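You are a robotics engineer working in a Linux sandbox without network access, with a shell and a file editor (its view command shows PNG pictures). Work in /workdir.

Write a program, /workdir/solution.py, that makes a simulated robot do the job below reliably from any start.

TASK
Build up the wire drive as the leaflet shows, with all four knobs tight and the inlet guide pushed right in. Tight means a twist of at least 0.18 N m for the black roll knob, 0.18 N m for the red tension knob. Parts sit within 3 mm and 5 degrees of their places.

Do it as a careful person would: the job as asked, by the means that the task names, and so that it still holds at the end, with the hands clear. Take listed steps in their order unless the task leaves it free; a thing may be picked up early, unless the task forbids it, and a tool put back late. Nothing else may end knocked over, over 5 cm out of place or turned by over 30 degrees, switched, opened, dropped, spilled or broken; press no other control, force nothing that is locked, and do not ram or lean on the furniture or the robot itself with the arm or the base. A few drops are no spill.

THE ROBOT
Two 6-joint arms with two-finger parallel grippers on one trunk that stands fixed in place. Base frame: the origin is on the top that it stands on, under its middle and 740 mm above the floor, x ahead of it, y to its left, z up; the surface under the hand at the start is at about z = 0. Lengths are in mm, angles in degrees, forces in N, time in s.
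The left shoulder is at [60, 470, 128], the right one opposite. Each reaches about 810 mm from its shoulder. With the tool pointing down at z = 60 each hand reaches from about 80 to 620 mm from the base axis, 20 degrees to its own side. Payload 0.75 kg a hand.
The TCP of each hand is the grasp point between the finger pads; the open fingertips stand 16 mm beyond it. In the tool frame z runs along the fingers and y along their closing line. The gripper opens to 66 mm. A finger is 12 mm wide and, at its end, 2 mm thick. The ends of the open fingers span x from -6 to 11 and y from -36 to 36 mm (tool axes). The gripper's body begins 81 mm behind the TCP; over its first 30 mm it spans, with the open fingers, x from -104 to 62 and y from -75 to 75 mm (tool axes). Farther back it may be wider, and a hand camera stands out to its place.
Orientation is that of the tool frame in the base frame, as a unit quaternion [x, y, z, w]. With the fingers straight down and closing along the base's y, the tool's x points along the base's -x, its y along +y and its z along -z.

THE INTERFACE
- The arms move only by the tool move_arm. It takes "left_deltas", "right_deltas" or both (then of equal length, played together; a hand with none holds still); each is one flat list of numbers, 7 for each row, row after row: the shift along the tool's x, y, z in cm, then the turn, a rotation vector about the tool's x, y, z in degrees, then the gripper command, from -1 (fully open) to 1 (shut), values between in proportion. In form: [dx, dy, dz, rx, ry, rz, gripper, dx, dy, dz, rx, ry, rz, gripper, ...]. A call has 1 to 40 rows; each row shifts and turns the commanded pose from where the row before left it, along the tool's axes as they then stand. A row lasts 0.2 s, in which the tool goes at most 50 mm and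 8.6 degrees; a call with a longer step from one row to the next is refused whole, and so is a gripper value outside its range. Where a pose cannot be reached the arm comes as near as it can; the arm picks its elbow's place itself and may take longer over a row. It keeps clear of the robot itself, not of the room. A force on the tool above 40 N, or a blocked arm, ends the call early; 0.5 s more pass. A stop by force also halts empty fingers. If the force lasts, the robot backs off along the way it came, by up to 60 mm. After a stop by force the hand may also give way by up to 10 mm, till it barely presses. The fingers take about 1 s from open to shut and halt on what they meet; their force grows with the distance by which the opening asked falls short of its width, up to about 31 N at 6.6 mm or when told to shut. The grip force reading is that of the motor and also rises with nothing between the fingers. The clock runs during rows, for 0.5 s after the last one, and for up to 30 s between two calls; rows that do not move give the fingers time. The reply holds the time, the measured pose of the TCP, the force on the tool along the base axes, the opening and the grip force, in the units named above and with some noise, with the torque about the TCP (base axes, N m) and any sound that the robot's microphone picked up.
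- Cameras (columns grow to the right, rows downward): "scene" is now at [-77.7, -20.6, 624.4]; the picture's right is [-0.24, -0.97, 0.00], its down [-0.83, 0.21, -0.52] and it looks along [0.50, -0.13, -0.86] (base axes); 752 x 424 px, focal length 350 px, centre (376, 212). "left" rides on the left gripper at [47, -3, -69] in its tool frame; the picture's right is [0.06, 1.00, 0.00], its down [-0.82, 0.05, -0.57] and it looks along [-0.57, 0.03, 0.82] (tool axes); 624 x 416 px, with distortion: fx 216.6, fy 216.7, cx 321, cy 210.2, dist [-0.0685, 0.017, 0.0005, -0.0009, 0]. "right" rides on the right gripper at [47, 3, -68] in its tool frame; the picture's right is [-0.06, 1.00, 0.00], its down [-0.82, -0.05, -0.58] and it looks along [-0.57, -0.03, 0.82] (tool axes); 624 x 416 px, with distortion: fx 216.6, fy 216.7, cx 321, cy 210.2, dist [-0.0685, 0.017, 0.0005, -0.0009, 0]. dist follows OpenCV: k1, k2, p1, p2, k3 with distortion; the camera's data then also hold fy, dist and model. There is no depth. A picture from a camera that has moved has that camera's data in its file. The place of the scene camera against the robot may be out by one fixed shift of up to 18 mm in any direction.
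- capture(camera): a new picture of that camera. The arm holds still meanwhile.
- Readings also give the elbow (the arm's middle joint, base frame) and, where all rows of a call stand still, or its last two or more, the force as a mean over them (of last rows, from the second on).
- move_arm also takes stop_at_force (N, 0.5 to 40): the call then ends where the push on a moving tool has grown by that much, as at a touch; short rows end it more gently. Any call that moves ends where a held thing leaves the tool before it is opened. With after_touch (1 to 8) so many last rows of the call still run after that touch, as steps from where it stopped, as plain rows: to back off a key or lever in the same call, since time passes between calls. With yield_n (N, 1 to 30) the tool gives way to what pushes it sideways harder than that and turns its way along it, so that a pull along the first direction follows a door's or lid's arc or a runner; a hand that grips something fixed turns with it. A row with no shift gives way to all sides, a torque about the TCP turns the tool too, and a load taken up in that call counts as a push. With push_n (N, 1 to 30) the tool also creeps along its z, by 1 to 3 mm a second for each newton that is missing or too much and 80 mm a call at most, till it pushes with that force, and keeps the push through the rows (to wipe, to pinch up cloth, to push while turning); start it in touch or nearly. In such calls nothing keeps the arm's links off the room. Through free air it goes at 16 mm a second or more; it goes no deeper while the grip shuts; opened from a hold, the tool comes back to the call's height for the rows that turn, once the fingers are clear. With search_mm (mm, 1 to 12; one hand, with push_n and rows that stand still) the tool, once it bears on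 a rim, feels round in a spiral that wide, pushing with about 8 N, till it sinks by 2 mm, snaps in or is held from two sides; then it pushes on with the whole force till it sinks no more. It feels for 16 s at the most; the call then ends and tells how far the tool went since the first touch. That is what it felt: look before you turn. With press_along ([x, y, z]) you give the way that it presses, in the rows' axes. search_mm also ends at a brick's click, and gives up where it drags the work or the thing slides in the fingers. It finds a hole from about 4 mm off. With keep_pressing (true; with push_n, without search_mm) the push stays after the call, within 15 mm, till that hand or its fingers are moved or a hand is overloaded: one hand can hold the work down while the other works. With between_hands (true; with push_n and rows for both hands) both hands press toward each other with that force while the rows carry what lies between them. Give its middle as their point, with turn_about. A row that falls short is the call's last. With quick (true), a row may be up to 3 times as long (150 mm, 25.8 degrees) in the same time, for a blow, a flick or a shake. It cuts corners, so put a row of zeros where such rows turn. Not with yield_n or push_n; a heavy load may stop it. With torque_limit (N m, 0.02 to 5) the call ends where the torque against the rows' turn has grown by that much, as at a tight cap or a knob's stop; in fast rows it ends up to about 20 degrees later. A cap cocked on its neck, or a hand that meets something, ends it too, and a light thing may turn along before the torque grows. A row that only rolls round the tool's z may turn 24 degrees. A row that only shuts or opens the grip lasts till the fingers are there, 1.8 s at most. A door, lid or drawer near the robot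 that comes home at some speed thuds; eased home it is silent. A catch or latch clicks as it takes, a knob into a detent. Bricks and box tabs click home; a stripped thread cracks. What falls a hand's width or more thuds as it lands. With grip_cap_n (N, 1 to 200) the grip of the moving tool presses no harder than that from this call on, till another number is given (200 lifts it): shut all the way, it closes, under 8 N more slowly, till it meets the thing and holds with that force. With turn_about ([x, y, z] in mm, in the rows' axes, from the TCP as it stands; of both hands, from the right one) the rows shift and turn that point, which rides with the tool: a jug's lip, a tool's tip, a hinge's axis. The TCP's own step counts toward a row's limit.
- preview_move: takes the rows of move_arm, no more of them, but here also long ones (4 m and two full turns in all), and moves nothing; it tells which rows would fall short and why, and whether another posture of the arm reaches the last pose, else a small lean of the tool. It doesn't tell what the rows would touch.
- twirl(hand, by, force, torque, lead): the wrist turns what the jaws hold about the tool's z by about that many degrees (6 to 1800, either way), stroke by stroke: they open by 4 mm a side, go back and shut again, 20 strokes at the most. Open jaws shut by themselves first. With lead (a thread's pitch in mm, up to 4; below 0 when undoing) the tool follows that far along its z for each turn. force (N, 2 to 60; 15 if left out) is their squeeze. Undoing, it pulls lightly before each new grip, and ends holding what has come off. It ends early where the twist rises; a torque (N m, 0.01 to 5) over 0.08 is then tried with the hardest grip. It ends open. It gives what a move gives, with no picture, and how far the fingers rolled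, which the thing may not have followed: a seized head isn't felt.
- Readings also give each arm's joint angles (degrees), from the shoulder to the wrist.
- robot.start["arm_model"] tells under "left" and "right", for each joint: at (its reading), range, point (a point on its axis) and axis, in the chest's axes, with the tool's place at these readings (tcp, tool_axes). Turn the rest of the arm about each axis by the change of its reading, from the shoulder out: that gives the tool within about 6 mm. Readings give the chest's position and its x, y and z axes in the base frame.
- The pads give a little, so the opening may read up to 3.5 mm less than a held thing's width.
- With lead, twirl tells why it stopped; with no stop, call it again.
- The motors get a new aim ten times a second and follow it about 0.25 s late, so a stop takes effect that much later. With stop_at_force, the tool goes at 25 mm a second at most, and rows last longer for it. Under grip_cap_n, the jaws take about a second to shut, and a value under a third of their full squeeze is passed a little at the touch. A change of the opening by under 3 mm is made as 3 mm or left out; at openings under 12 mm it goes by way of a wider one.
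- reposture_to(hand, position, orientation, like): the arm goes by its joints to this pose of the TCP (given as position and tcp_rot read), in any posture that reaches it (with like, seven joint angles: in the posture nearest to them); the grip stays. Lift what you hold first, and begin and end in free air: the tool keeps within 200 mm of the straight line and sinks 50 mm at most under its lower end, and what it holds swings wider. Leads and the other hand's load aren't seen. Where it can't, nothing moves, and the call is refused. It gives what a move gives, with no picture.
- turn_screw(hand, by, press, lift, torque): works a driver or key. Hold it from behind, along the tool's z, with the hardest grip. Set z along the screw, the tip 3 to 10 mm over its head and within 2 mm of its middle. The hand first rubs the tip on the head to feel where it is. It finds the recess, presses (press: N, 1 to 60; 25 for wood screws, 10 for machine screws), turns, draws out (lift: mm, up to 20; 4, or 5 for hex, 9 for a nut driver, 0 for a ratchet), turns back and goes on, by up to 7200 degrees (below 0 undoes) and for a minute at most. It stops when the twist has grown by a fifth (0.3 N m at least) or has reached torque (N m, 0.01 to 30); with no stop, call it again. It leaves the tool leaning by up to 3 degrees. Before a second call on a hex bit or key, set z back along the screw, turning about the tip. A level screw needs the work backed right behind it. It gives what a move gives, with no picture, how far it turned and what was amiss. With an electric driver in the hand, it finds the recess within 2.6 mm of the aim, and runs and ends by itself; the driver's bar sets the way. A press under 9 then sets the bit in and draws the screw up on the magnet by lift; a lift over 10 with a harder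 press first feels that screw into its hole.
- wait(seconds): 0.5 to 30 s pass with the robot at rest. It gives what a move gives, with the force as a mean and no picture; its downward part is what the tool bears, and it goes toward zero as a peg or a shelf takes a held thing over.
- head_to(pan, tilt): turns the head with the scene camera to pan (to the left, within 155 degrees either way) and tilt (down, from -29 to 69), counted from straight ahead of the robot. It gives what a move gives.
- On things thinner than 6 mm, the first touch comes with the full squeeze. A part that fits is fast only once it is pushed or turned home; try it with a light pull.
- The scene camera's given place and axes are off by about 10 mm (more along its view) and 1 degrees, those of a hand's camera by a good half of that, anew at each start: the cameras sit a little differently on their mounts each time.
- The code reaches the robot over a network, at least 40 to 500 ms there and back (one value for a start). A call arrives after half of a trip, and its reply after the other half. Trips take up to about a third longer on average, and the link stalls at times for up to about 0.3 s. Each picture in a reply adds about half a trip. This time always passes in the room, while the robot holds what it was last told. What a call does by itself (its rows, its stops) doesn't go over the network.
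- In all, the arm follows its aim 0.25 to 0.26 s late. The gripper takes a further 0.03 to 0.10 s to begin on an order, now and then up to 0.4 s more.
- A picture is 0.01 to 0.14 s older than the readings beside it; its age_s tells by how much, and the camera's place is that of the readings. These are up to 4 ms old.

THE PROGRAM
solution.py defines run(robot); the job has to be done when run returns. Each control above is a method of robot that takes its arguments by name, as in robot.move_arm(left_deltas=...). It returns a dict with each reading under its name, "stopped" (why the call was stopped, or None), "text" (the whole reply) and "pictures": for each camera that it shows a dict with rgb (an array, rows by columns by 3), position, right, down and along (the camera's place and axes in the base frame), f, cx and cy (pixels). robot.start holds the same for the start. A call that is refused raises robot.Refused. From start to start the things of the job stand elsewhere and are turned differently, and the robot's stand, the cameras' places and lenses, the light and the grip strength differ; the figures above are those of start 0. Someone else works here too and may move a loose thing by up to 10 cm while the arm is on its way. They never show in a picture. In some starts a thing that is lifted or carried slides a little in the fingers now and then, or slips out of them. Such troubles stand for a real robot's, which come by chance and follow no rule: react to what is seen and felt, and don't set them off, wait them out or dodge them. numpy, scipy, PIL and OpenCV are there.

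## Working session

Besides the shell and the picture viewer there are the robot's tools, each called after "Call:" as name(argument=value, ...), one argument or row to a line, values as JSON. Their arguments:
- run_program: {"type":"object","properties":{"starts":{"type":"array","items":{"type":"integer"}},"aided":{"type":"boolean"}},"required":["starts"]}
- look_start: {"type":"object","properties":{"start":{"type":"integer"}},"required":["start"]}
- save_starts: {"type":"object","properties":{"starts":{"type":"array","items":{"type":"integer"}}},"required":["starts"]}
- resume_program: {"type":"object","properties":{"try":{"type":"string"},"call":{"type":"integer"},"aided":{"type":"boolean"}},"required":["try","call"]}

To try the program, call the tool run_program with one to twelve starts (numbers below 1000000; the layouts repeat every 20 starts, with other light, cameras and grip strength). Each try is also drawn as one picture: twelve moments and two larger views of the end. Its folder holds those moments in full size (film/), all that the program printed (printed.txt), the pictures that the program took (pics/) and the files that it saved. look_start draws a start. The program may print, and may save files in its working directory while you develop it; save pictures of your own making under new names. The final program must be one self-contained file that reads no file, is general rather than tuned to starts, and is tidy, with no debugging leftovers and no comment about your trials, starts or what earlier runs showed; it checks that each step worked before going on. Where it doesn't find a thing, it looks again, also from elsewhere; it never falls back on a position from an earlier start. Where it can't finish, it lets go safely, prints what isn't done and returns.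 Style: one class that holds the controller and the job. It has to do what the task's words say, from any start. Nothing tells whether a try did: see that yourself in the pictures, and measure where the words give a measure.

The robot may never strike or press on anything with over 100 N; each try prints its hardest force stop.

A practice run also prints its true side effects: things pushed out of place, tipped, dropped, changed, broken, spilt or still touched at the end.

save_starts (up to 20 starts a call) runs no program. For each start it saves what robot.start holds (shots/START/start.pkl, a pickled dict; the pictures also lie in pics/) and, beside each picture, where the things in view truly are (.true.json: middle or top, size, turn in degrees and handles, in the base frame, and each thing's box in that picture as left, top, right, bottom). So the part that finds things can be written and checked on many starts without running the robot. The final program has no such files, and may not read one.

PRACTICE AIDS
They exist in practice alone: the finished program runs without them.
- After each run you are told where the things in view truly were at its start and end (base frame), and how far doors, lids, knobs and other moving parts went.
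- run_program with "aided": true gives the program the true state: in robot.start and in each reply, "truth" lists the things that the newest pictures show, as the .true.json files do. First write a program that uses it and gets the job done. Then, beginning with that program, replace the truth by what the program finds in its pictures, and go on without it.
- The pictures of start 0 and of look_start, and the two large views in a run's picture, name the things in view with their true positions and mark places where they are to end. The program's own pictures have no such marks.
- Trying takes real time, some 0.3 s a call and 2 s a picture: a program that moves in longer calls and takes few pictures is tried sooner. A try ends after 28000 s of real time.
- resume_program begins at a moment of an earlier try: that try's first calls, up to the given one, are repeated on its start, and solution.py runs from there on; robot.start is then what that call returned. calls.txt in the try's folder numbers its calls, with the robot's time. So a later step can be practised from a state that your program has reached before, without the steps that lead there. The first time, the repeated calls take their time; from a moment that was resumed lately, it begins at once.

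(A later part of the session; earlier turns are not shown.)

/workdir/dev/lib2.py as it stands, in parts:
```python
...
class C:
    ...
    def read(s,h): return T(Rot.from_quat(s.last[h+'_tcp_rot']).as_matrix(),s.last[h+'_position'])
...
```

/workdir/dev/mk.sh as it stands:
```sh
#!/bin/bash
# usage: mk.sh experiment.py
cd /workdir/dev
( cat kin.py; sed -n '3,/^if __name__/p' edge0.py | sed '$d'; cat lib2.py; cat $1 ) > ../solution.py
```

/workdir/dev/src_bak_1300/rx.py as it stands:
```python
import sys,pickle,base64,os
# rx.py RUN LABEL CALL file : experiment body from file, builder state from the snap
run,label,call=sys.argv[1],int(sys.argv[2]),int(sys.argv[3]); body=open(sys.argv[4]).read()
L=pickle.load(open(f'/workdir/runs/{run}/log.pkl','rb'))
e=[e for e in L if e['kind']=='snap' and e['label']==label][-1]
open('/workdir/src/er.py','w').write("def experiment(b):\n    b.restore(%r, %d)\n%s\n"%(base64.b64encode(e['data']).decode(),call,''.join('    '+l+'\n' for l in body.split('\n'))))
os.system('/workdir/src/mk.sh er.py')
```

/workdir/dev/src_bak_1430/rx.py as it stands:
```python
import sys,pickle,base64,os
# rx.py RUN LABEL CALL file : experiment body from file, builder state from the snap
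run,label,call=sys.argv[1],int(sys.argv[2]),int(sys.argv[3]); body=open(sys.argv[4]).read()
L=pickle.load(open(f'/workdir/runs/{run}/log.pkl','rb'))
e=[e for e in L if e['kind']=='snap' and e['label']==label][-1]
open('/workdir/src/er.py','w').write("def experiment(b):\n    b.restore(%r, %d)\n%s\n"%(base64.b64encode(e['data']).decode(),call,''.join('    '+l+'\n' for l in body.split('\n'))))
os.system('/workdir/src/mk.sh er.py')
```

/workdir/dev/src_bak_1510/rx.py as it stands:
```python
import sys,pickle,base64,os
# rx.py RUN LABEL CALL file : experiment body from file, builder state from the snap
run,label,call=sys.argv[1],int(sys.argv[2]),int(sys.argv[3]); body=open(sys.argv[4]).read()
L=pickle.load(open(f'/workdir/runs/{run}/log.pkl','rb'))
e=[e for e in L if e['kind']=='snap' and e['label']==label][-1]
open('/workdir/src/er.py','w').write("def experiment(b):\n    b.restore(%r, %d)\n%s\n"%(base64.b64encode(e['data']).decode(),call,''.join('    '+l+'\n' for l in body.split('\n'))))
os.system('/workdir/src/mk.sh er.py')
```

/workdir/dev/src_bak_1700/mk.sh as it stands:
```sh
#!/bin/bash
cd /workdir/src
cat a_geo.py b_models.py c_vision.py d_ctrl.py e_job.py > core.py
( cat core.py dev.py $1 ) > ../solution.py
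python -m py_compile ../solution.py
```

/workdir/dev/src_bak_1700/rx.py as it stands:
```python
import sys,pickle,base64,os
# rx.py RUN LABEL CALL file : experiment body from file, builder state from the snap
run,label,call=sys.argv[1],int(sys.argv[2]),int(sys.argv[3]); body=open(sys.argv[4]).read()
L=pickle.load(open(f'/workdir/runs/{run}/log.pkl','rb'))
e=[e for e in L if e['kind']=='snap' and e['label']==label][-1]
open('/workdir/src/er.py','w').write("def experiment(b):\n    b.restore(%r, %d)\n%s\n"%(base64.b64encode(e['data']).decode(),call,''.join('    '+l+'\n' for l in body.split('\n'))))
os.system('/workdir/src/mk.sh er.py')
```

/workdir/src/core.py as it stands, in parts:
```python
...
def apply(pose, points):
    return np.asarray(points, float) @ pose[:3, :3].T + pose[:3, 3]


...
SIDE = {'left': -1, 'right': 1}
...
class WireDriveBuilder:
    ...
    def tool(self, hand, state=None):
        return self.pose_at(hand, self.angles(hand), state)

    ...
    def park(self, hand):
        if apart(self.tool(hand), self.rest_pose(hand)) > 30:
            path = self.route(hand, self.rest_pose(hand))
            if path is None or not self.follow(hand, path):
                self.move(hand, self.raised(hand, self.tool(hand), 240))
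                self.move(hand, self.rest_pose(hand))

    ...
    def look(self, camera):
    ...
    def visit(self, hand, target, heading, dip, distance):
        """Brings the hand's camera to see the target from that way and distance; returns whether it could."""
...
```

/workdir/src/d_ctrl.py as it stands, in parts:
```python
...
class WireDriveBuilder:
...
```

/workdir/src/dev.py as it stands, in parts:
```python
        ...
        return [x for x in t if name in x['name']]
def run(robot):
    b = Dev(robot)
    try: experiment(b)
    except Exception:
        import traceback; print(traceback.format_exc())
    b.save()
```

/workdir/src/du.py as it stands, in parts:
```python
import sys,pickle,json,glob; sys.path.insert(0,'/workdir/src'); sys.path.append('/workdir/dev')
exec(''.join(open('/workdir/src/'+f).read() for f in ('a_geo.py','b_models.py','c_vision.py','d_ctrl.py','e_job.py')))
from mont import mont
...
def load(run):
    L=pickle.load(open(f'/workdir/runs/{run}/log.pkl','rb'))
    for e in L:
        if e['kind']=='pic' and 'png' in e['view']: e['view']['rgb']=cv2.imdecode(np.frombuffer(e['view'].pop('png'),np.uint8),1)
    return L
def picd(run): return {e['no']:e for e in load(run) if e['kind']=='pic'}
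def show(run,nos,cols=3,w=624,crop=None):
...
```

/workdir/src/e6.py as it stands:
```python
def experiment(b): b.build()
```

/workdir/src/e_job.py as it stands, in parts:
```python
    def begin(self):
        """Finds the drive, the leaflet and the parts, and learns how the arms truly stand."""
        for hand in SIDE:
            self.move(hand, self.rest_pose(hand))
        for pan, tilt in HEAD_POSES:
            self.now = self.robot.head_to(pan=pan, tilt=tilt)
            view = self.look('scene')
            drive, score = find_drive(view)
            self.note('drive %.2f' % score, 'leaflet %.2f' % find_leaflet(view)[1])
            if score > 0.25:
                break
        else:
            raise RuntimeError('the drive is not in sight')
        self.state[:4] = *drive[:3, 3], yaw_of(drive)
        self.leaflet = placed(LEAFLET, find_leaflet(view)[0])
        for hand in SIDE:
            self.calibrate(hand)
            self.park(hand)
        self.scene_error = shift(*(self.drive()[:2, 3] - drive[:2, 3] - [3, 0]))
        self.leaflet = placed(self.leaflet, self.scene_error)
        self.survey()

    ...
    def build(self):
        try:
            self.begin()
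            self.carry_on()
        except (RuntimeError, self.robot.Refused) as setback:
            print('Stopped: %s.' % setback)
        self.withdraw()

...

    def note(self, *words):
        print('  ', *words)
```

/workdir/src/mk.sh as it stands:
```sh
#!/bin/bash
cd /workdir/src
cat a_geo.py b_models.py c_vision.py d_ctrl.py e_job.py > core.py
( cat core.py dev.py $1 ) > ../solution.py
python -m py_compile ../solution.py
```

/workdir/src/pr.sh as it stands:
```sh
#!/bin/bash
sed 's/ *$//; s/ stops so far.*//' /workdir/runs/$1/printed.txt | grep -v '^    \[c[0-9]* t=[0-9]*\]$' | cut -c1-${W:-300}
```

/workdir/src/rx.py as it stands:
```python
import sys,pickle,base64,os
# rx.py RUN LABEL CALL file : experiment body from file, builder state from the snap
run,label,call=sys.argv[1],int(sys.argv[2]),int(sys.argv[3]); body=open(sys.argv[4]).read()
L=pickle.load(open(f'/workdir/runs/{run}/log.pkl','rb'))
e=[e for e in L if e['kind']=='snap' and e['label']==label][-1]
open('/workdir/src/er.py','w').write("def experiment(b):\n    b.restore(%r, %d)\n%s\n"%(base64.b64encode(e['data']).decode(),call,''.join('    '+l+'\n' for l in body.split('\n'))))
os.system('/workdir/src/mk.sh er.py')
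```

Call:
run_program(
  starts=[152,153,154,155,156,157,158,159,160,161,162,163],
)

```text
start 152: the program ran to its end; ended at 1498 s after 815 calls; force stops 0; side effects: none; picture: runs/031_start152/film.png
truly, at the start (base frame, mm): centre guide middle [80.0, 69.0, 17.0], turned 18.0 degrees; inlet guide middle [344.0, 288.0, 8.0], turned 96.0 degrees; drive gear middle [474.0, 147.0, 12.0], turned 136.0 degrees; blue feed roll middle [404.0, -175.0, 7.0], turned 39.0 degrees; pressure arm middle [130.0, -189.0, 14.0], turned -86.0 degrees; drive gear middle [321.0, 212.0, 12.0], turned 16.0 degrees; blue feed roll middle [167.0, 58.0, 7.0], turned 83.0 degrees; pressure arm middle [348.0, -336.0, 14.0], turned 12.0 degrees; black roll knob middle [237.0, -112.0, 10.0], turned 54.0 degrees; red tension knob middle [169.0, -70.0, 14.0], turned 106.0 degrees; black roll knob middle [340.0, -236.0, 10.0], turned 16.0 degrees; red tension knob middle [233.0, -257.0, 14.0], turned -104.0 degrees; wire drive leaflet middle [656.0, -46.0, 133.0], turned -90.0 degrees
truly, at the end (base frame, mm): centre guide middle [340.0, 0.0, 67.0], turned -91.0 degrees; inlet guide middle [340.0, 93.0, 69.0], turned -4.0 degrees; drive gear middle [320.0, -40.0, 64.0], turned 42.0 degrees; blue feed roll middle [320.0, -41.0, 69.0], turned 129.0 degrees; pressure arm middle [369.0, 40.0, 64.0], turned -90.0 degrees; drive gear middle [320.0, 40.0, 64.0], turned -71.0 degrees; blue feed roll middle [319.0, 40.0, 69.0], turned 162.0 degrees; pressure arm middle [369.0, -40.0, 64.0], turned -90.0 degrees; black roll knob middle [320.0, -40.0, 85.0], turned -108.0 degrees; red tension knob middle [384.0, -63.0, 86.0], turned -125.0 degrees; black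 roll knob middle [319.0, 40.0, 85.0], turned 99.0 degrees; red tension knob middle [384.0, 63.0, 86.0], turned -134.0 degrees

start 153: the program ran to its end; ended at 1368 s after 677 calls; force stops 0; side effects: none; picture: runs/031_start153/film.png
truly, at the start (base frame, mm): centre guide middle [228.0, 126.0, 17.0], turned -86.0 degrees; inlet guide middle [282.0, 114.0, 8.0], turned 87.0 degrees; drive gear middle [148.0, -125.0, 12.0], turned -100.0 degrees; blue feed roll middle [70.0, 110.0, 7.0], turned -141.0 degrees; pressure arm middle [358.0, -224.0, 14.0], turned -18.0 degrees; drive gear middle [277.0, 210.0, 12.0], turned 147.0 degrees; blue feed roll middle [513.0, 253.0, 7.0], turned -32.0 degrees; pressure arm middle [460.0, -376.0, 14.0], turned 161.0 degrees; black roll knob middle [229.0, -275.0, 10.0], turned -98.0 degrees; red tension knob middle [253.0, -188.0, 14.0], turned 129.0 degrees; black roll knob middle [281.0, -326.0, 10.0], turned -97.0 degrees; red tension knob middle [137.0, -264.0, 14.0], turned 66.0 degrees; wire drive leaflet middle [553.0, -24.0, 133.0], turned -90.0 degrees
truly, at the end (base frame, mm): centre guide middle [290.0, -50.0, 67.0], turned -90.0 degrees; inlet guide middle [290.0, 43.0, 69.0], turned -31.0 degrees; drive gear middle [270.0, -90.0, 64.0], turned -136.0 degrees; blue feed roll middle [270.0, -90.0, 69.0], turned -79.0 degrees; pressure arm middle [319.0, -90.0, 64.0], turned -91.0 degrees; drive gear middle [270.0, -10.0, 64.0], turned 50.0 degrees; blue feed roll middle [270.0, -10.0, 69.0], turned -31.0 degrees; pressure arm middle [319.0, -10.0, 64.0], turned -91.0 degrees; black roll knob middle [270.0, -90.0, 85.0], turned 108.0 degrees; red tension knob middle [334.0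, -113.0, 86.0], turned -95.0 degrees; black roll knob middle [270.0, -10.0, 85.0], turned 111.0 degrees; red tension knob middle [334.0, 13.0, 86.0], turned -89.0 degrees

start 154: the program ran to its end; ended at 1478 s after 809 calls; force stops 0; side effects: none; picture: runs/031_start154/film.png
truly, at the start (base frame, mm): centre guide middle [100.0, 93.0, 17.0], turned -85.0 degrees; inlet guide middle [305.0, 249.0, 8.0], turned 83.0 degrees; drive gear middle [507.0, 308.0, 12.0], turned 154.0 degrees; blue feed roll middle [472.0, 54.0, 7.0], turned -129.0 degrees; pressure arm middle [401.0, -401.0, 14.0], turned -123.0 degrees; drive gear middle [373.0, 146.0, 12.0], turned -37.0 degrees; blue feed roll middle [370.0, 234.0, 7.0], turned 61.0 degrees; pressure arm middle [65.0, -190.0, 14.0], turned -177.0 degrees; black roll knob middle [394.0, -147.0, 10.0], turned 42.0 degrees; red tension knob middle [235.0, -164.0, 14.0], turned 112.0 degrees; black roll knob middle [300.0, -193.0, 10.0], turned -52.0 degrees; red tension knob middle [170.0, -214.0, 14.0], turned 48.0 degrees; wire drive leaflet middle [620.0, -54.0, 133.0], turned -92.0 degrees
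truly, at the end (base frame, mm): centre guide middle [340.0, 0.0, 67.0], turned 90.0 degrees; inlet guide middle [340.0, 93.0, 69.0], turned -164.0 degrees; drive gear middle [319.0, 40.0, 64.0], turned 67.0 degrees; blue feed roll middle [320.0, 40.0, 69.0], turned -124.0 degrees; pressure arm middle [369.0, 40.0, 64.0], turned -90.0 degrees; drive gear middle [320.0, -40.0, 64.0], turned 13.0 degrees; blue feed roll middle [320.0, -40.0, 69.0], turned -33.0 degrees; pressure arm middle [369.0, -40.0, 64.0], turned -91.0 degrees; black roll knob middle [320.0, -40.0, 85.0], turned -118.0 degrees; red tension knob middle [384.0, 63.0, 86.0], turned 77.0 degrees; black roll knob middle [319.0, 40.0, 85.0], turned 30.0 degrees; red tension knob middle [384.0, -63.0, 86.0], turned -120.0 degrees

start 155: the program ran to its end; ended at 1331 s after 709 calls; force stops 0; side effects: none; picture: runs/031_start155/film.png
truly, at the start (base frame, mm): centre guide middle [215.0, 6.0, 17.0], turned -45.0 degrees; inlet guide middle [235.0, 288.0, 8.0], turned 107.0 degrees; drive gear middle [253.0, 147.0, 12.0], turned -168.0 degrees; blue feed roll middle [352.0, 182.0, 7.0], turned 159.0 degrees; pressure arm middle [453.0, -201.0, 14.0], turned -38.0 degrees; drive gear middle [588.0, 208.0, 12.0], turned 25.0 degrees; blue feed roll middle [154.0, -60.0, 7.0], turned 144.0 degrees; pressure arm middle [415.0, -371.0, 14.0], turned 78.0 degrees; black roll knob middle [252.0, -132.0, 10.0], turned 168.0 degrees; red tension knob middle [301.0, -151.0, 14.0], turned 94.0 degrees; black roll knob middle [294.0, -235.0, 10.0], turned -99.0 degrees; red tension knob middle [232.0, -311.0, 14.0], turned -74.0 degrees; wire drive leaflet middle [631.0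, -100.0, 133.0], turned -86.0 degrees
truly, at the end (base frame, mm): centre guide middle [340.0, 0.0, 67.0], turned 90.0 degrees; inlet guide middle [340.0, 93.0, 69.0], turned -13.0 degrees; drive gear middle [319.0, 40.0, 64.0], turned 104.0 degrees; blue feed roll middle [319.0, 41.0, 69.0], turned 70.0 degrees; pressure arm middle [368.0, 40.0, 64.0], turned -90.0 degrees; drive gear middle [320.0, -40.0, 64.0], turned -35.0 degrees; blue feed roll middle [320.0, -40.0, 69.0], turned 100.0 degrees; pressure arm middle [369.0, -40.0, 64.0], turned -90.0 degrees; black roll knob middle [319.0, 40.0, 85.0], turned -121.0 degrees; red tension knob middle [384.0, 63.0, 86.0], turned 33.0 degrees; black roll knob middle [320.0, -40.0, 85.0], turned 97.0 degrees; red tension knob middle [384.0, -63.0, 86.0], turned 118.0 degrees

start 156: the program ran to its end; ended at 1428 s after 805 calls; force stops 0; side effects: none; picture: runs/031_start156/film.png
truly, at the start (base frame, mm): centre guide middle [284.0, 217.0, 17.0], turned -90.0 degrees; inlet guide middle [223.0, 288.0, 8.0], turned 80.0 degrees; drive gear middle [312.0, 327.0, 12.0], turned 74.0 degrees; blue feed roll middle [229.0, 41.0, 7.0], turned -174.0 degrees; pressure arm middle [204.0, -50.0, 14.0], turned -90.0 degrees; drive gear middle [378.0, 157.0, 12.0], turned -35.0 degrees; blue feed roll middle [99.0, 20.0, 7.0], turned -108.0 degrees; pressure arm middle [544.0, -350.0, 14.0], turned 142.0 degrees; black roll knob middle [399.0, -181.0, 10.0], turned -45.0 degrees; red tension knob middle [248.0, -180.0, 14.0], turned -145.0 degrees; black roll knob middle [406.0, -305.0, 10.0], turned -84.0 degrees; red tension knob middle [147.0, -219.0, 14.0], turned -66.0 degrees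; wire drive leaflet middle [597.0, -52.0, 133.0], turned -99.0 degrees
truly, at the end (base frame, mm): centre guide middle [340.0, 0.0, 67.0], turned 90.0 degrees; inlet guide middle [340.0, 93.0, 69.0], turned -139.0 degrees; drive gear middle [320.0, 40.0, 64.0], turned -15.0 degrees; blue feed roll middle [320.0, 40.0, 69.0], turned 105.0 degrees; pressure arm middle [368.0, 40.0, 64.0], turned -90.0 degrees; drive gear middle [320.0, -40.0, 64.0], turned -127.0 degrees; blue feed roll middle [319.0, -40.0, 69.0], turned -45.0 degrees; pressure arm middle [369.0, -40.0, 64.0], turned -90.0 degrees; black roll knob middle [319.0, 40.0, 85.0], turned 38.0 degrees; red tension knob middle [384.0, 63.0, 86.0], turned -179.0 degrees; black roll knob middle [320.0, -40.0, 85.0], turned 112.0 degrees; red tension knob middle [384.0, -63.0, 86.0], turned 122.0 degrees

start 157: the program ran to its end; ended at 1309 s after 772 calls; force stops 0; side effects: none; picture: runs/031_start157/film.png
truly, at the start (base frame, mm): centre guide middle [186.0, 73.0, 17.0], turned 177.0 degrees; inlet guide middle [326.0, 93.0, 8.0], turned 91.0 degrees; drive gear middle [92.0, -77.0, 12.0], turned -27.0 degrees; blue feed roll middle [152.0, -159.0, 7.0], turned 18.0 degrees; pressure arm middle [479.0, -30.0, 14.0], turned -163.0 degrees; drive gear middle [147.0, 210.0, 12.0], turned -149.0 degrees; blue feed roll middle [414.0, 212.0, 7.0], turned 132.0 degrees; pressure arm middle [403.0, -389.0, 14.0], turned 110.0 degrees; black roll knob middle [366.0, -266.0, 10.0], turned 62.0 degrees; red tension knob middle [204.0, -277.0, 14.0], turned 89.0 degrees; black roll knob middle [223.0, -341.0, 10.0], turned -84.0 degrees; red tension knob middle [156.0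, -297.0, 14.0], turned -37.0 degrees; wire drive leaflet middle [655.0, -60.0, 133.0], turned -91.0 degrees
truly, at the end (base frame, mm): centre guide middle [340.0, -100.0, 67.0], turned 91.0 degrees; inlet guide middle [340.0, -7.0, 69.0], turned -50.0 degrees; drive gear middle [320.0, -140.0, 64.0], turned -91.0 degrees; blue feed roll middle [319.0, -60.0, 69.0], turned -116.0 degrees; pressure arm middle [369.0, -140.0, 64.0], turned -90.0 degrees; drive gear middle [319.0, -60.0, 64.0], turned -45.0 degrees; blue feed roll middle [320.0, -139.0, 69.0], turned 133.0 degrees; pressure arm middle [369.0, -59.0, 64.0], turned -91.0 degrees; black roll knob middle [320.0, -60.0, 85.0], turned 150.0 degrees; red tension knob middle [384.0, -37.0, 86.0], turned 131.0 degrees; black roll knob middle [319.0, -140.0, 85.0], turned 107.0 degrees; red tension knob middle [384.0, -163.0, 86.0], turned 100.0 degrees

start 158: the program ran to its end; ended at 1296 s after 721 calls; force stops 0; side effects: none; picture: runs/031_start158/film.png
truly, at the start (base frame, mm): centre guide middle [272.0, 76.0, 17.0], turned -56.0 degrees; inlet guide middle [163.0, 99.0, 8.0], turned 69.0 degrees; drive gear middle [88.0, 164.0, 12.0], turned -71.0 degrees; blue feed roll middle [503.0, -63.0, 7.0], turned 178.0 degrees; pressure arm middle [440.0, -293.0, 14.0], turned -8.0 degrees; drive gear middle [160.0, 30.0, 12.0], turned -178.0 degrees; blue feed roll middle [390.0, 127.0, 7.0], turned -93.0 degrees; pressure arm middle [260.0, -467.0, 14.0], turned -171.0 degrees; black roll knob middle [254.0, -228.0, 10.0], turned -74.0 degrees; red tension knob middle [183.0, -213.0, 14.0], turned 87.0 degrees; black roll knob middle [455.0, -382.0, 10.0], turned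 -89.0 degrees; red tension knob middle [281.0, -353.0, 14.0], turned -9.0 degrees; wire drive leaflet middle [665.0, -156.0, 133.0], turned -90.0 degrees
truly, at the end (base frame, mm): centre guide middle [340.0, -100.0, 67.0], turned 89.0 degrees; inlet guide middle [340.0, -7.0, 69.0], turned -12.0 degrees; drive gear middle [320.0, -140.0, 64.0], turned 41.0 degrees; blue feed roll middle [319.0, -61.0, 69.0], turned -138.0 degrees; pressure arm middle [368.0, -60.0, 64.0], turned -90.0 degrees; drive gear middle [319.0, -60.0, 64.0], turned 104.0 degrees; blue feed roll middle [320.0, -140.0, 69.0], turned -69.0 degrees; pressure arm middle [369.0, -140.0, 64.0], turned -90.0 degrees; black roll knob middle [319.0, -60.0, 85.0], turned 126.0 degrees; red tension knob middle [384.0, -37.0, 86.0], turned -81.0 degrees; black roll knob middle [319.0, -140.0, 85.0], turned 109.0 degrees; red tension knob middle [384.0, -163.0, 86.0], turned 177.0 degrees

start 159: the program ran to its end; ended at 1456 s after 741 calls; force stops 0; side effects: none; picture: runs/031_start159/film.png
truly, at the start (base frame, mm): centre guide middle [186.0, 1.0, 17.0], turned -22.0 degrees; inlet guide middle [99.0, 30.0, 8.0], turned 61.0 degrees; drive gear middle [418.0, -35.0, 12.0], turned 105.0 degrees; blue feed roll middle [134.0, -78.0, 7.0], turned -114.0 degrees; pressure arm middle [423.0, -447.0, 14.0], turned -137.0 degrees; drive gear middle [258.0, 159.0, 12.0], turned -22.0 degrees; blue feed roll middle [366.0, 53.0, 7.0], turned -63.0 degrees; pressure arm middle [49.0, -236.0, 14.0], turned 173.0 degrees; black roll knob middle [263.0, -293.0, 10.0], turned -32.0 degrees; red tension knob middle [125.0, -159.0, 14.0], turned -41.0 degrees; black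 roll knob middle [177.0, -243.0, 10.0], turned -72.0 degrees; red tension knob middle [258.0, -420.0, 14.0], turned 16.0 degrees; wire drive leaflet middle [603.0, -151.0, 133.0], turned -89.0 degrees
truly, at the end (base frame, mm): centre guide middle [290.0, -100.0, 67.0], turned 90.0 degrees; inlet guide middle [290.0, -7.0, 69.0], turned -115.0 degrees; drive gear middle [269.0, -60.0, 64.0], turned 161.0 degrees; blue feed roll middle [269.0, -139.0, 69.0], turned 152.0 degrees; pressure arm middle [319.0, -59.0, 64.0], turned -90.0 degrees; drive gear middle [269.0, -140.0, 64.0], turned -26.0 degrees; blue feed roll middle [270.0, -60.0, 69.0], turned 8.0 degrees; pressure arm middle [319.0, -140.0, 64.0], turned -90.0 degrees; black roll knob middle [270.0, -60.0, 85.0], turned 168.0 degrees; red tension knob middle [334.0, -163.0, 86.0], turned 25.0 degrees; black roll knob middle [270.0, -140.0, 85.0], turned 122.0 degrees; red tension knob middle [334.0, -37.0, 86.0], turned -151.0 degrees; wire drive leaflet middle [603.0, -151.0, 133.0], turned -89.0 degrees

start 160: the program ran to its end; ended at 1269 s after 666 calls; force stops 0; side effects: none; picture: runs/031_start160/film.png
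truly, at the start (base frame, mm): centre guide middle [194.0, 51.0, 17.0], turned -174.0 degrees; inlet guide middle [227.0, 163.0, 8.0], turned 127.0 degrees; drive gear middle [297.0, 121.0, 12.0], turned 83.0 degrees; blue feed roll middle [435.0, -188.0, 7.0], turned 120.0 degrees; pressure arm middle [340.0, -267.0, 14.0], turned 73.0 degrees; drive gear middle [402.0, 235.0, 12.0], turned -21.0 degrees; blue feed roll middle [448.0, -11.0, 7.0], turned 177.0 degrees; pressure arm middle [431.0, -351.0, 14.0], turned -103.0 degrees; black roll knob middle [175.0, -125.0, 10.0], turned -13.0 degrees; red tension knob middle [257.0, -285.0, 14.0], turned -173.0 degrees; black roll knob middle [331.0, -354.0, 10.0], turned -91.0 degrees; red tension knob middle [136.0, -279.0, 14.0], turned -172.0 degrees; wire drive leaflet middle [603.0, -126.0, 133.0], turned -89.0 degrees
truly, at the end (base frame, mm): centre guide middle [290.0, -100.0, 67.0], turned -90.0 degrees; inlet guide middle [290.0, -7.0, 69.0], turned -176.0 degrees; drive gear middle [270.0, -60.0, 64.0], turned -5.0 degrees; blue feed roll middle [270.0, -139.0, 69.0], turned 165.0 degrees; pressure arm middle [319.0, -140.0, 64.0], turned -89.0 degrees; drive gear middle [270.0, -140.0, 64.0], turned -74.0 degrees; blue feed roll middle [270.0, -60.0, 69.0], turned -144.0 degrees; pressure arm middle [319.0, -60.0, 64.0], turned -90.0 degrees; black roll knob middle [270.0, -60.0, 85.0], turned -170.0 degrees; red tension knob middle [334.0, -37.0, 86.0], turned 26.0 degrees; black roll knob middle [269.0, -140.0, 85.0], turned 108.0 degrees; red tension knob middle [334.0, -163.0, 86.0], turned 22.0 degrees; wire drive leaflet middle [603.0, -126.0, 133.0], turned -89.0 degrees

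start 161: the program ran to its end; ended at 1410 s after 715 calls; force stops 0; side effects: none; picture: runs/031_start161/film.png
truly, at the start (base frame, mm): centre guide middle [122.0, 147.0, 17.0], turned 84.0 degrees; inlet guide middle [271.0, 155.0, 8.0], turned 75.0 degrees; drive gear middle [430.0, 232.0, 12.0], turned 82.0 degrees; blue feed roll middle [438.0, -136.0, 7.0], turned 7.0 degrees; pressure arm middle [573.0, -322.0, 14.0], turned -5.0 degrees; drive gear middle [442.0, 347.0, 12.0], turned 94.0 degrees; blue feed roll middle [357.0, 275.0, 7.0], turned 7.0 degrees; pressure arm middle [145.0, -169.0, 14.0], turned -109.0 degrees; black roll knob middle [241.0, -92.0, 10.0], turned -90.0 degrees; red tension knob middle [284.0, -243.0, 14.0], turned -93.0 degrees; black roll knob middle [356.0, -183.0, 10.0], turned -116.0 degrees; red tension knob middle [382.0, -237.0, 14.0], turned -147.0 degrees; wire drive leaflet middle [604.0, 3.0, 133.0], turned -88.0 degrees
truly, at the end (base frame, mm): centre guide middle [340.0, 0.0, 67.0], turned -90.0 degrees; inlet guide middle [340.0, 93.0, 69.0], turned -153.0 degrees; drive gear middle [320.0, 40.0, 64.0], turned -13.0 degrees; blue feed roll middle [320.0, 40.0, 69.0], turned 24.0 degrees; pressure arm middle [369.0, -40.0, 64.0], turned -90.0 degrees; drive gear middle [320.0, -40.0, 64.0], turned 14.0 degrees; blue feed roll middle [320.0, -41.0, 69.0], turned -75.0 degrees; pressure arm middle [369.0, 41.0, 64.0], turned -91.0 degrees; black roll knob middle [319.0, 40.0, 85.0], turned -8.0 degrees; red tension knob middle [384.0, 63.0, 86.0], turned -124.0 degrees; black roll knob middle [319.0, -40.0, 85.0], turned 84.0 degrees; red tension knob middle [384.0, -63.0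, 86.0], turned 47.0 degrees

start 162: the program ran to its end; ended at 1453 s after 728 calls; force stops 0; side effects: none; picture: runs/031_start162/film.png
truly, at the start (base frame, mm): centre guide middle [213.0, -22.0, 17.0], turned 108.0 degrees; inlet guide middle [214.0, 82.0, 8.0], turned 124.0 degrees; drive gear middle [330.0, 205.0, 12.0], turned -8.0 degrees; blue feed roll middle [431.0, 134.0, 7.0], turned 83.0 degrees; pressure arm middle [223.0, -149.0, 14.0], turned -85.0 degrees; drive gear middle [446.0, 24.0, 12.0], turned -158.0 degrees; blue feed roll middle [155.0, -30.0, 7.0], turned -169.0 degrees; pressure arm middle [431.0, -336.0, 14.0], turned -4.0 degrees; black roll knob middle [341.0, -294.0, 10.0], turned -112.0 degrees; red tension knob middle [336.0, -229.0, 14.0], turned -55.0 degrees; black roll knob middle [295.0, -360.0, 10.0], turned -68.0 degrees; red tension knob middle [171.0, -287.0, 14.0], turned -62.0 degrees; wire drive leaflet middle [625.0, -95.0, 133.0], turned -96.0 degrees
truly, at the end (base frame, mm): centre guide middle [340.0, -100.0, 67.0], turned 90.0 degrees; inlet guide middle [340.0, -7.0, 69.0], turned -44.0 degrees; drive gear middle [320.0, -60.0, 64.0], turned -72.0 degrees; blue feed roll middle [319.0, -140.0, 69.0], turned 129.0 degrees; pressure arm middle [369.0, -140.0, 64.0], turned -90.0 degrees; drive gear middle [320.0, -140.0, 64.0], turned 174.0 degrees; blue feed roll middle [320.0, -61.0, 69.0], turned -77.0 degrees; pressure arm middle [369.0, -60.0, 64.0], turned -90.0 degrees; black roll knob middle [319.0, -60.0, 85.0], turned 85.0 degrees; red tension knob middle [384.0, -163.0, 86.0], turned 53.0 degrees; black roll knob middle [319.0, -140.0, 85.0], turned 119.0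 degrees; red tension knob middle [384.0, -37.0, 86.0], turned 130.0 degrees

start 163: the program ran to its end; ended at 1401 s after 711 calls; force stops 0; side effects: none; picture: runs/031_start163/film.png
truly, at the start (base frame, mm): centre guide middle [183.0, 113.0, 17.0], turned -159.0 degrees; inlet guide middle [103.0, 204.0, 8.0], turned 72.0 degrees; drive gear middle [402.0, 74.0, 12.0], turned -111.0 degrees; blue feed roll middle [146.0, -31.0, 7.0], turned 65.0 degrees; pressure arm middle [407.0, -269.0, 14.0], turned -45.0 degrees; drive gear middle [319.0, 311.0, 12.0], turned 41.0 degrees; blue feed roll middle [261.0, 194.0, 7.0], turned 164.0 degrees; pressure arm middle [429.0, -145.0, 14.0], turned 147.0 degrees; black roll knob middle [318.0, -194.0, 10.0], turned 70.0 degrees; red tension knob middle [199.0, -236.0, 14.0], turned 60.0 degrees; black roll knob middle [279.0, -261.0, 10.0], turned 41.0 degrees; red tension knob middle [182.0, -297.0, 14.0], turned -66.0 degrees; wire drive leaflet middle [602.0, 2.0, 133.0], turned -88.0 degrees
truly, at the end (base frame, mm): centre guide middle [290.0, -50.0, 67.0], turned -92.0 degrees; inlet guide middle [290.0, 43.0, 69.0], turned -3.0 degrees; drive gear middle [270.0, -90.0, 64.0], turned -91.0 degrees; blue feed roll middle [270.0, -90.0, 69.0], turned -161.0 degrees; pressure arm middle [319.0, -9.0, 64.0], turned -91.0 degrees; drive gear middle [270.0, -10.0, 64.0], turned -35.0 degrees; blue feed roll middle [270.0, -10.0, 69.0], turned 105.0 degrees; pressure arm middle [319.0, -90.0, 64.0], turned -90.0 degrees; black roll knob middle [270.0, -90.0, 85.0], turned 55.0 degrees; red tension knob middle [334.0, -113.0, 86.0], turned -91.0 degrees; black roll knob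 middle [270.0, -10.0, 85.0], turned -111.0 degrees; red tension knob middle [334.0, 13.0, 86.0], turned 132.0 degrees
```

```bash
cd /workdir/src; cat > sb.sh <<'E'
#!/bin/bash
cd /workdir/runs; for r in $1_*; do e=$(grep -E "^(The drive is built|Not fitted|KeyError|Traceback)" $r/printed.txt | cut -c1-50); echo "$r $e :: $(grep -B1 SETBACK $r/printed.txt | grep -v -E 'SETBACK|^--' | sed 's/stopped in row.*left the tool.*/DROP/; s/the part //' | cut -c1-56 | uniq -c | tr -s ' ' | tr '\n' ';') drops $(grep -c '^    \[c.*left the tool' $r/printed.txt) tw $(awk '/twist/{if($3>p)p=$3} /== STEP/{if(p)printf "%s ",p; p=0}' $r/printed.txt)"; done
E
chmod +x sb.sh; ./sb.sh 031
```

```text
031_start152 The drive is built. ::  drops 0 tw 0.34 0.36 0.35 0.37 
031_start153 The drive is built. ::  drops 0 tw 0.36 0.33 0.33 0.36 
031_start154 The drive is built. ::  1 pressure arm: sits badly in the fingers; drops 0 tw 0.38 0.37 0.35 0.36 
031_start155 The drive is built. ::  drops 0 tw 0.33 0.39 0.37 0.33 
031_start156 The drive is built. ::  1 feed roll: DROP; 1 pressure arm: a pose is out of reach of the right arm; drops 1 tw 0.35 0.40 0.36 0.43 
031_start157 The drive is built. ::  1 gear: is not seen to be home; drops 0 tw 0.39 0.36 0.33 0.40 
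031_start158 The drive is built. ::  drops 0 tw 0.38 0.33 0.40 0.38 
031_start159 The drive is built. ::  drops 0 tw 0.36 0.38 0.37 0.34 
031_start160 The drive is built. ::  drops 0 tw 0.35 0.33 0.37 0.33 
031_start161 The drive is built. ::  drops 0 tw 0.29 0.36 0.33 0.37 
031_start162 The drive is built. ::  drops 0 tw 0.39 0.37 0.37 0.34 
031_start163 The drive is built. ::  drops 0 tw 0.35 0.35 0.35 0.34 
```

```bash
ls /workdir/v /workdir/dev | head -100; ls /workdir/runs | head -20
```

```text
/workdir/dev:
ba0.py
ba1.py
cal0.py
cal1.py
dev2.py
e1.py
e_job_015.py
edge0.py
fin0.py
fin1.py
fin2.py
fr0.py
kin.py
lay.py
lib0.py
lib1.py
lib2.py
mk.sh
mont.py
scene0.py
src_bak_1300
src_bak_1430
src_bak_1510
src_bak_1700
t.py
util.py

/workdir/v:
a.png
b.png
gears.pkl
m0.png
m1.png
m2.png
m3.png
m4.png
002_start0
003_start0
004_start0
005_start1
006_start0
007_start1
007_start17
007_start18
007_start3
008_start0
008_start1
009_start10
009_start13
012_start6
013_start6
014_start3
014_start6
015_start0
015_start1
015_start13
```

View /workdir/runs/031_start160/film.png

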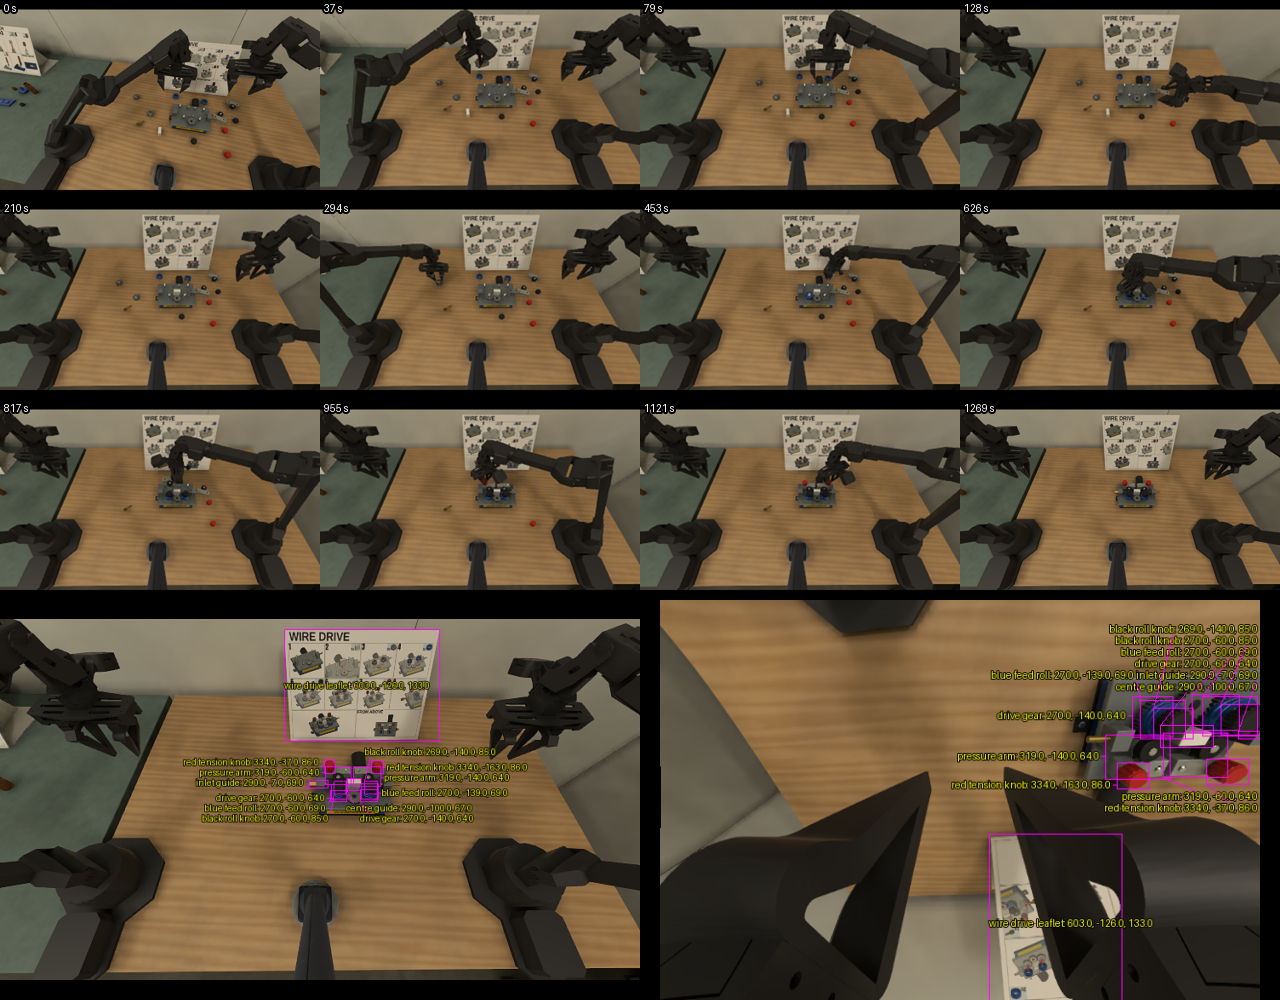

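```bash
cd /workdir/src; cat > /tmp/body.txt <<'E'
L=b.leaflet[0]['at']
k=0
for hand in SIDE:
    for z in (70,160,250):
        for y in ((140,40) if hand=='left' else (-140,-40)):
            target=apply(L,[0,y,z])
            for dip,dist in ((30,150),(25,170),(35,190),(20,200),(30,240)):
                if b.visit(hand,target,0,dip,dist):
                    v=b.look(hand); print(hand,z,y,dip,dist); break
    b.park(hand)
E
python - <<'E'
import pickle
L=pickle.load(open('/workdir/runs/031_start160/log.pkl','rb'))
print([(e['label'],e['call']) for e in L if e['kind']=='snap'])
E
```

```text
[(0, 68), (1, 100), (2, 144), (3, 199), (4, 237), (5, 268), (6, 348), (7, 419), (8, 455), (9, 488), (10, 562), (11, 625)]
```

```bash
cd /workdir/src; python rx.py 031_start160 0 68 /tmp/body.txt
```

```text
(no output)
```

Call:
resume_program(
  try="031_start160",
  call=68,
)

```text
start 160: the program ran to its end; ended at 175 s after 28 calls; force stops 0; side effects: none; picture: runs/032_start160/film.png
truly, at the start (base frame, mm): centre guide middle [194.0, 51.0, 17.0], turned -174.0 degrees; inlet guide middle [227.0, 163.0, 8.0], turned 127.0 degrees; drive gear middle [297.0, 121.0, 12.0], turned 83.0 degrees; blue feed roll middle [435.0, -188.0, 7.0], turned 120.0 degrees; pressure arm middle [340.0, -267.0, 14.0], turned 73.0 degrees; drive gear middle [402.0, 235.0, 12.0], turned -21.0 degrees; blue feed roll middle [448.0, -11.0, 7.0], turned 177.0 degrees; pressure arm middle [431.0, -351.0, 14.0], turned -103.0 degrees; black roll knob middle [175.0, -125.0, 10.0], turned -13.0 degrees; red tension knob middle [257.0, -285.0, 14.0], turned -173.0 degrees; black roll knob middle [331.0, -354.0, 10.0], turned -91.0 degrees; red tension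 knob middle [136.0, -279.0, 14.0], turned -172.0 degrees; wire drive leaflet middle [603.0, -126.0, 133.0], turned -89.0 degrees
truly, at the end (base frame, mm): centre guide middle [194.0, 51.0, 17.0], turned -174.0 degrees; inlet guide middle [227.0, 163.0, 8.0], turned 127.0 degrees; drive gear middle [297.0, 121.0, 12.0], turned 83.0 degrees; blue feed roll middle [435.0, -188.0, 7.0], turned 120.0 degrees; pressure arm middle [340.0, -267.0, 14.0], turned 73.0 degrees; drive gear middle [402.0, 235.0, 12.0], turned -21.0 degrees; blue feed roll middle [448.0, -11.0, 7.0], turned 177.0 degrees; pressure arm middle [431.0, -351.0, 14.0], turned -103.0 degrees; black roll knob middle [175.0, -125.0, 10.0], turned -13.0 degrees; red tension knob middle [257.0, -285.0, 14.0], turned -173.0 degrees; black roll knob middle [331.0, -354.0, 10.0], turned -91.0 degrees; red tension knob middle [136.0, -279.0, 14.0], turned -172.0 degrees; wire drive leaflet middle [603.0, -126.0, 133.0], turned -89.0 degrees
```

```bash
cd /workdir/src; ./mk.sh e6.py; ./pr.sh 032_start160; python - <<'E'
from du import *
P=picd('032_start160'); print(list(P))
show('032_start160',list(P)[:4],cols=2,w=990)
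E
```

```text
left 70 140 35 190
left 160 140 25 170
right 70 -140 35 190
right 70 -40 35 190
right 160 -140 30 150
right 160 -40 30 150
right 250 -140 30 150
right 250 -40 30 150
END
[23, 24, 25, 26, 27, 28, 29, 30]
```

View /workdir/v/a.png

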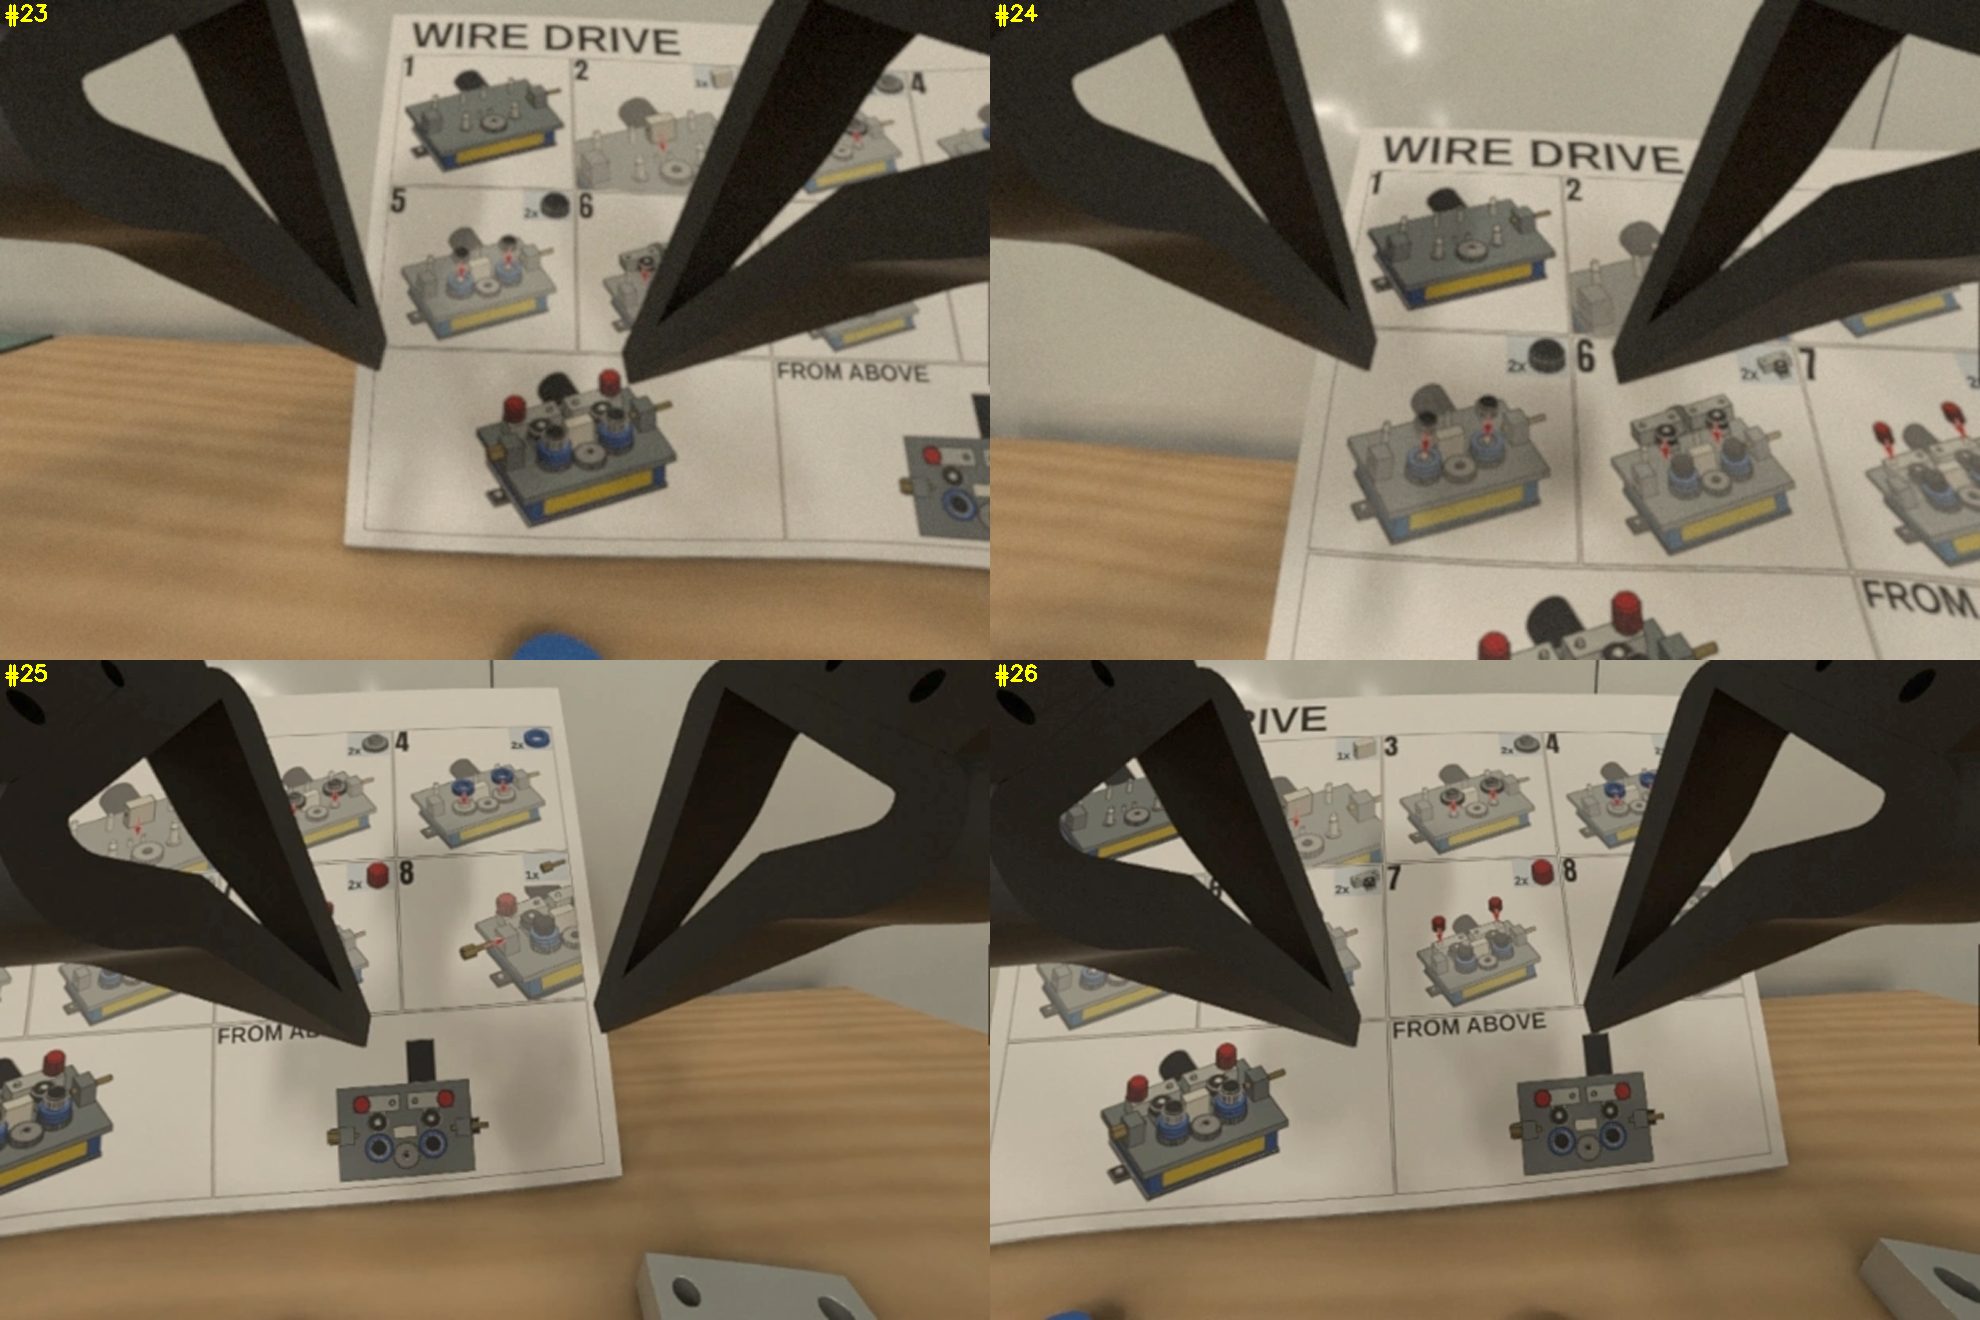

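```bash
cd /workdir/src; cp -r /workdir/src /workdir/dev/src_bak_1815; cat > fin.py <<'E'
import re,ast
s=''.join(open('/workdir/src/'+f).read() for f in ('a_geo.py','b_models.py','c_vision.py','d_ctrl.py','e_job.py'))
s=s[:s.index("    def note(self")].rstrip()+'\n'
s=''.join(l for l in s.splitlines(True) if 'self.note(' not in l)
s+='\n\ndef run(robot):\n    WireDriveBuilder(robot).build()\n'
ast.parse(s)
for i,l in enumerate(s.split('\n')):
    if len(l)>120 or l!=l.rstrip(): print('LONG',i+1,l)
open('/workdir/src/final.py','w').write(s); print(len(s.split('\n')),'lines')
E
python fin.py; ./mk.sh e6.py
```

```text
1708 lines
```

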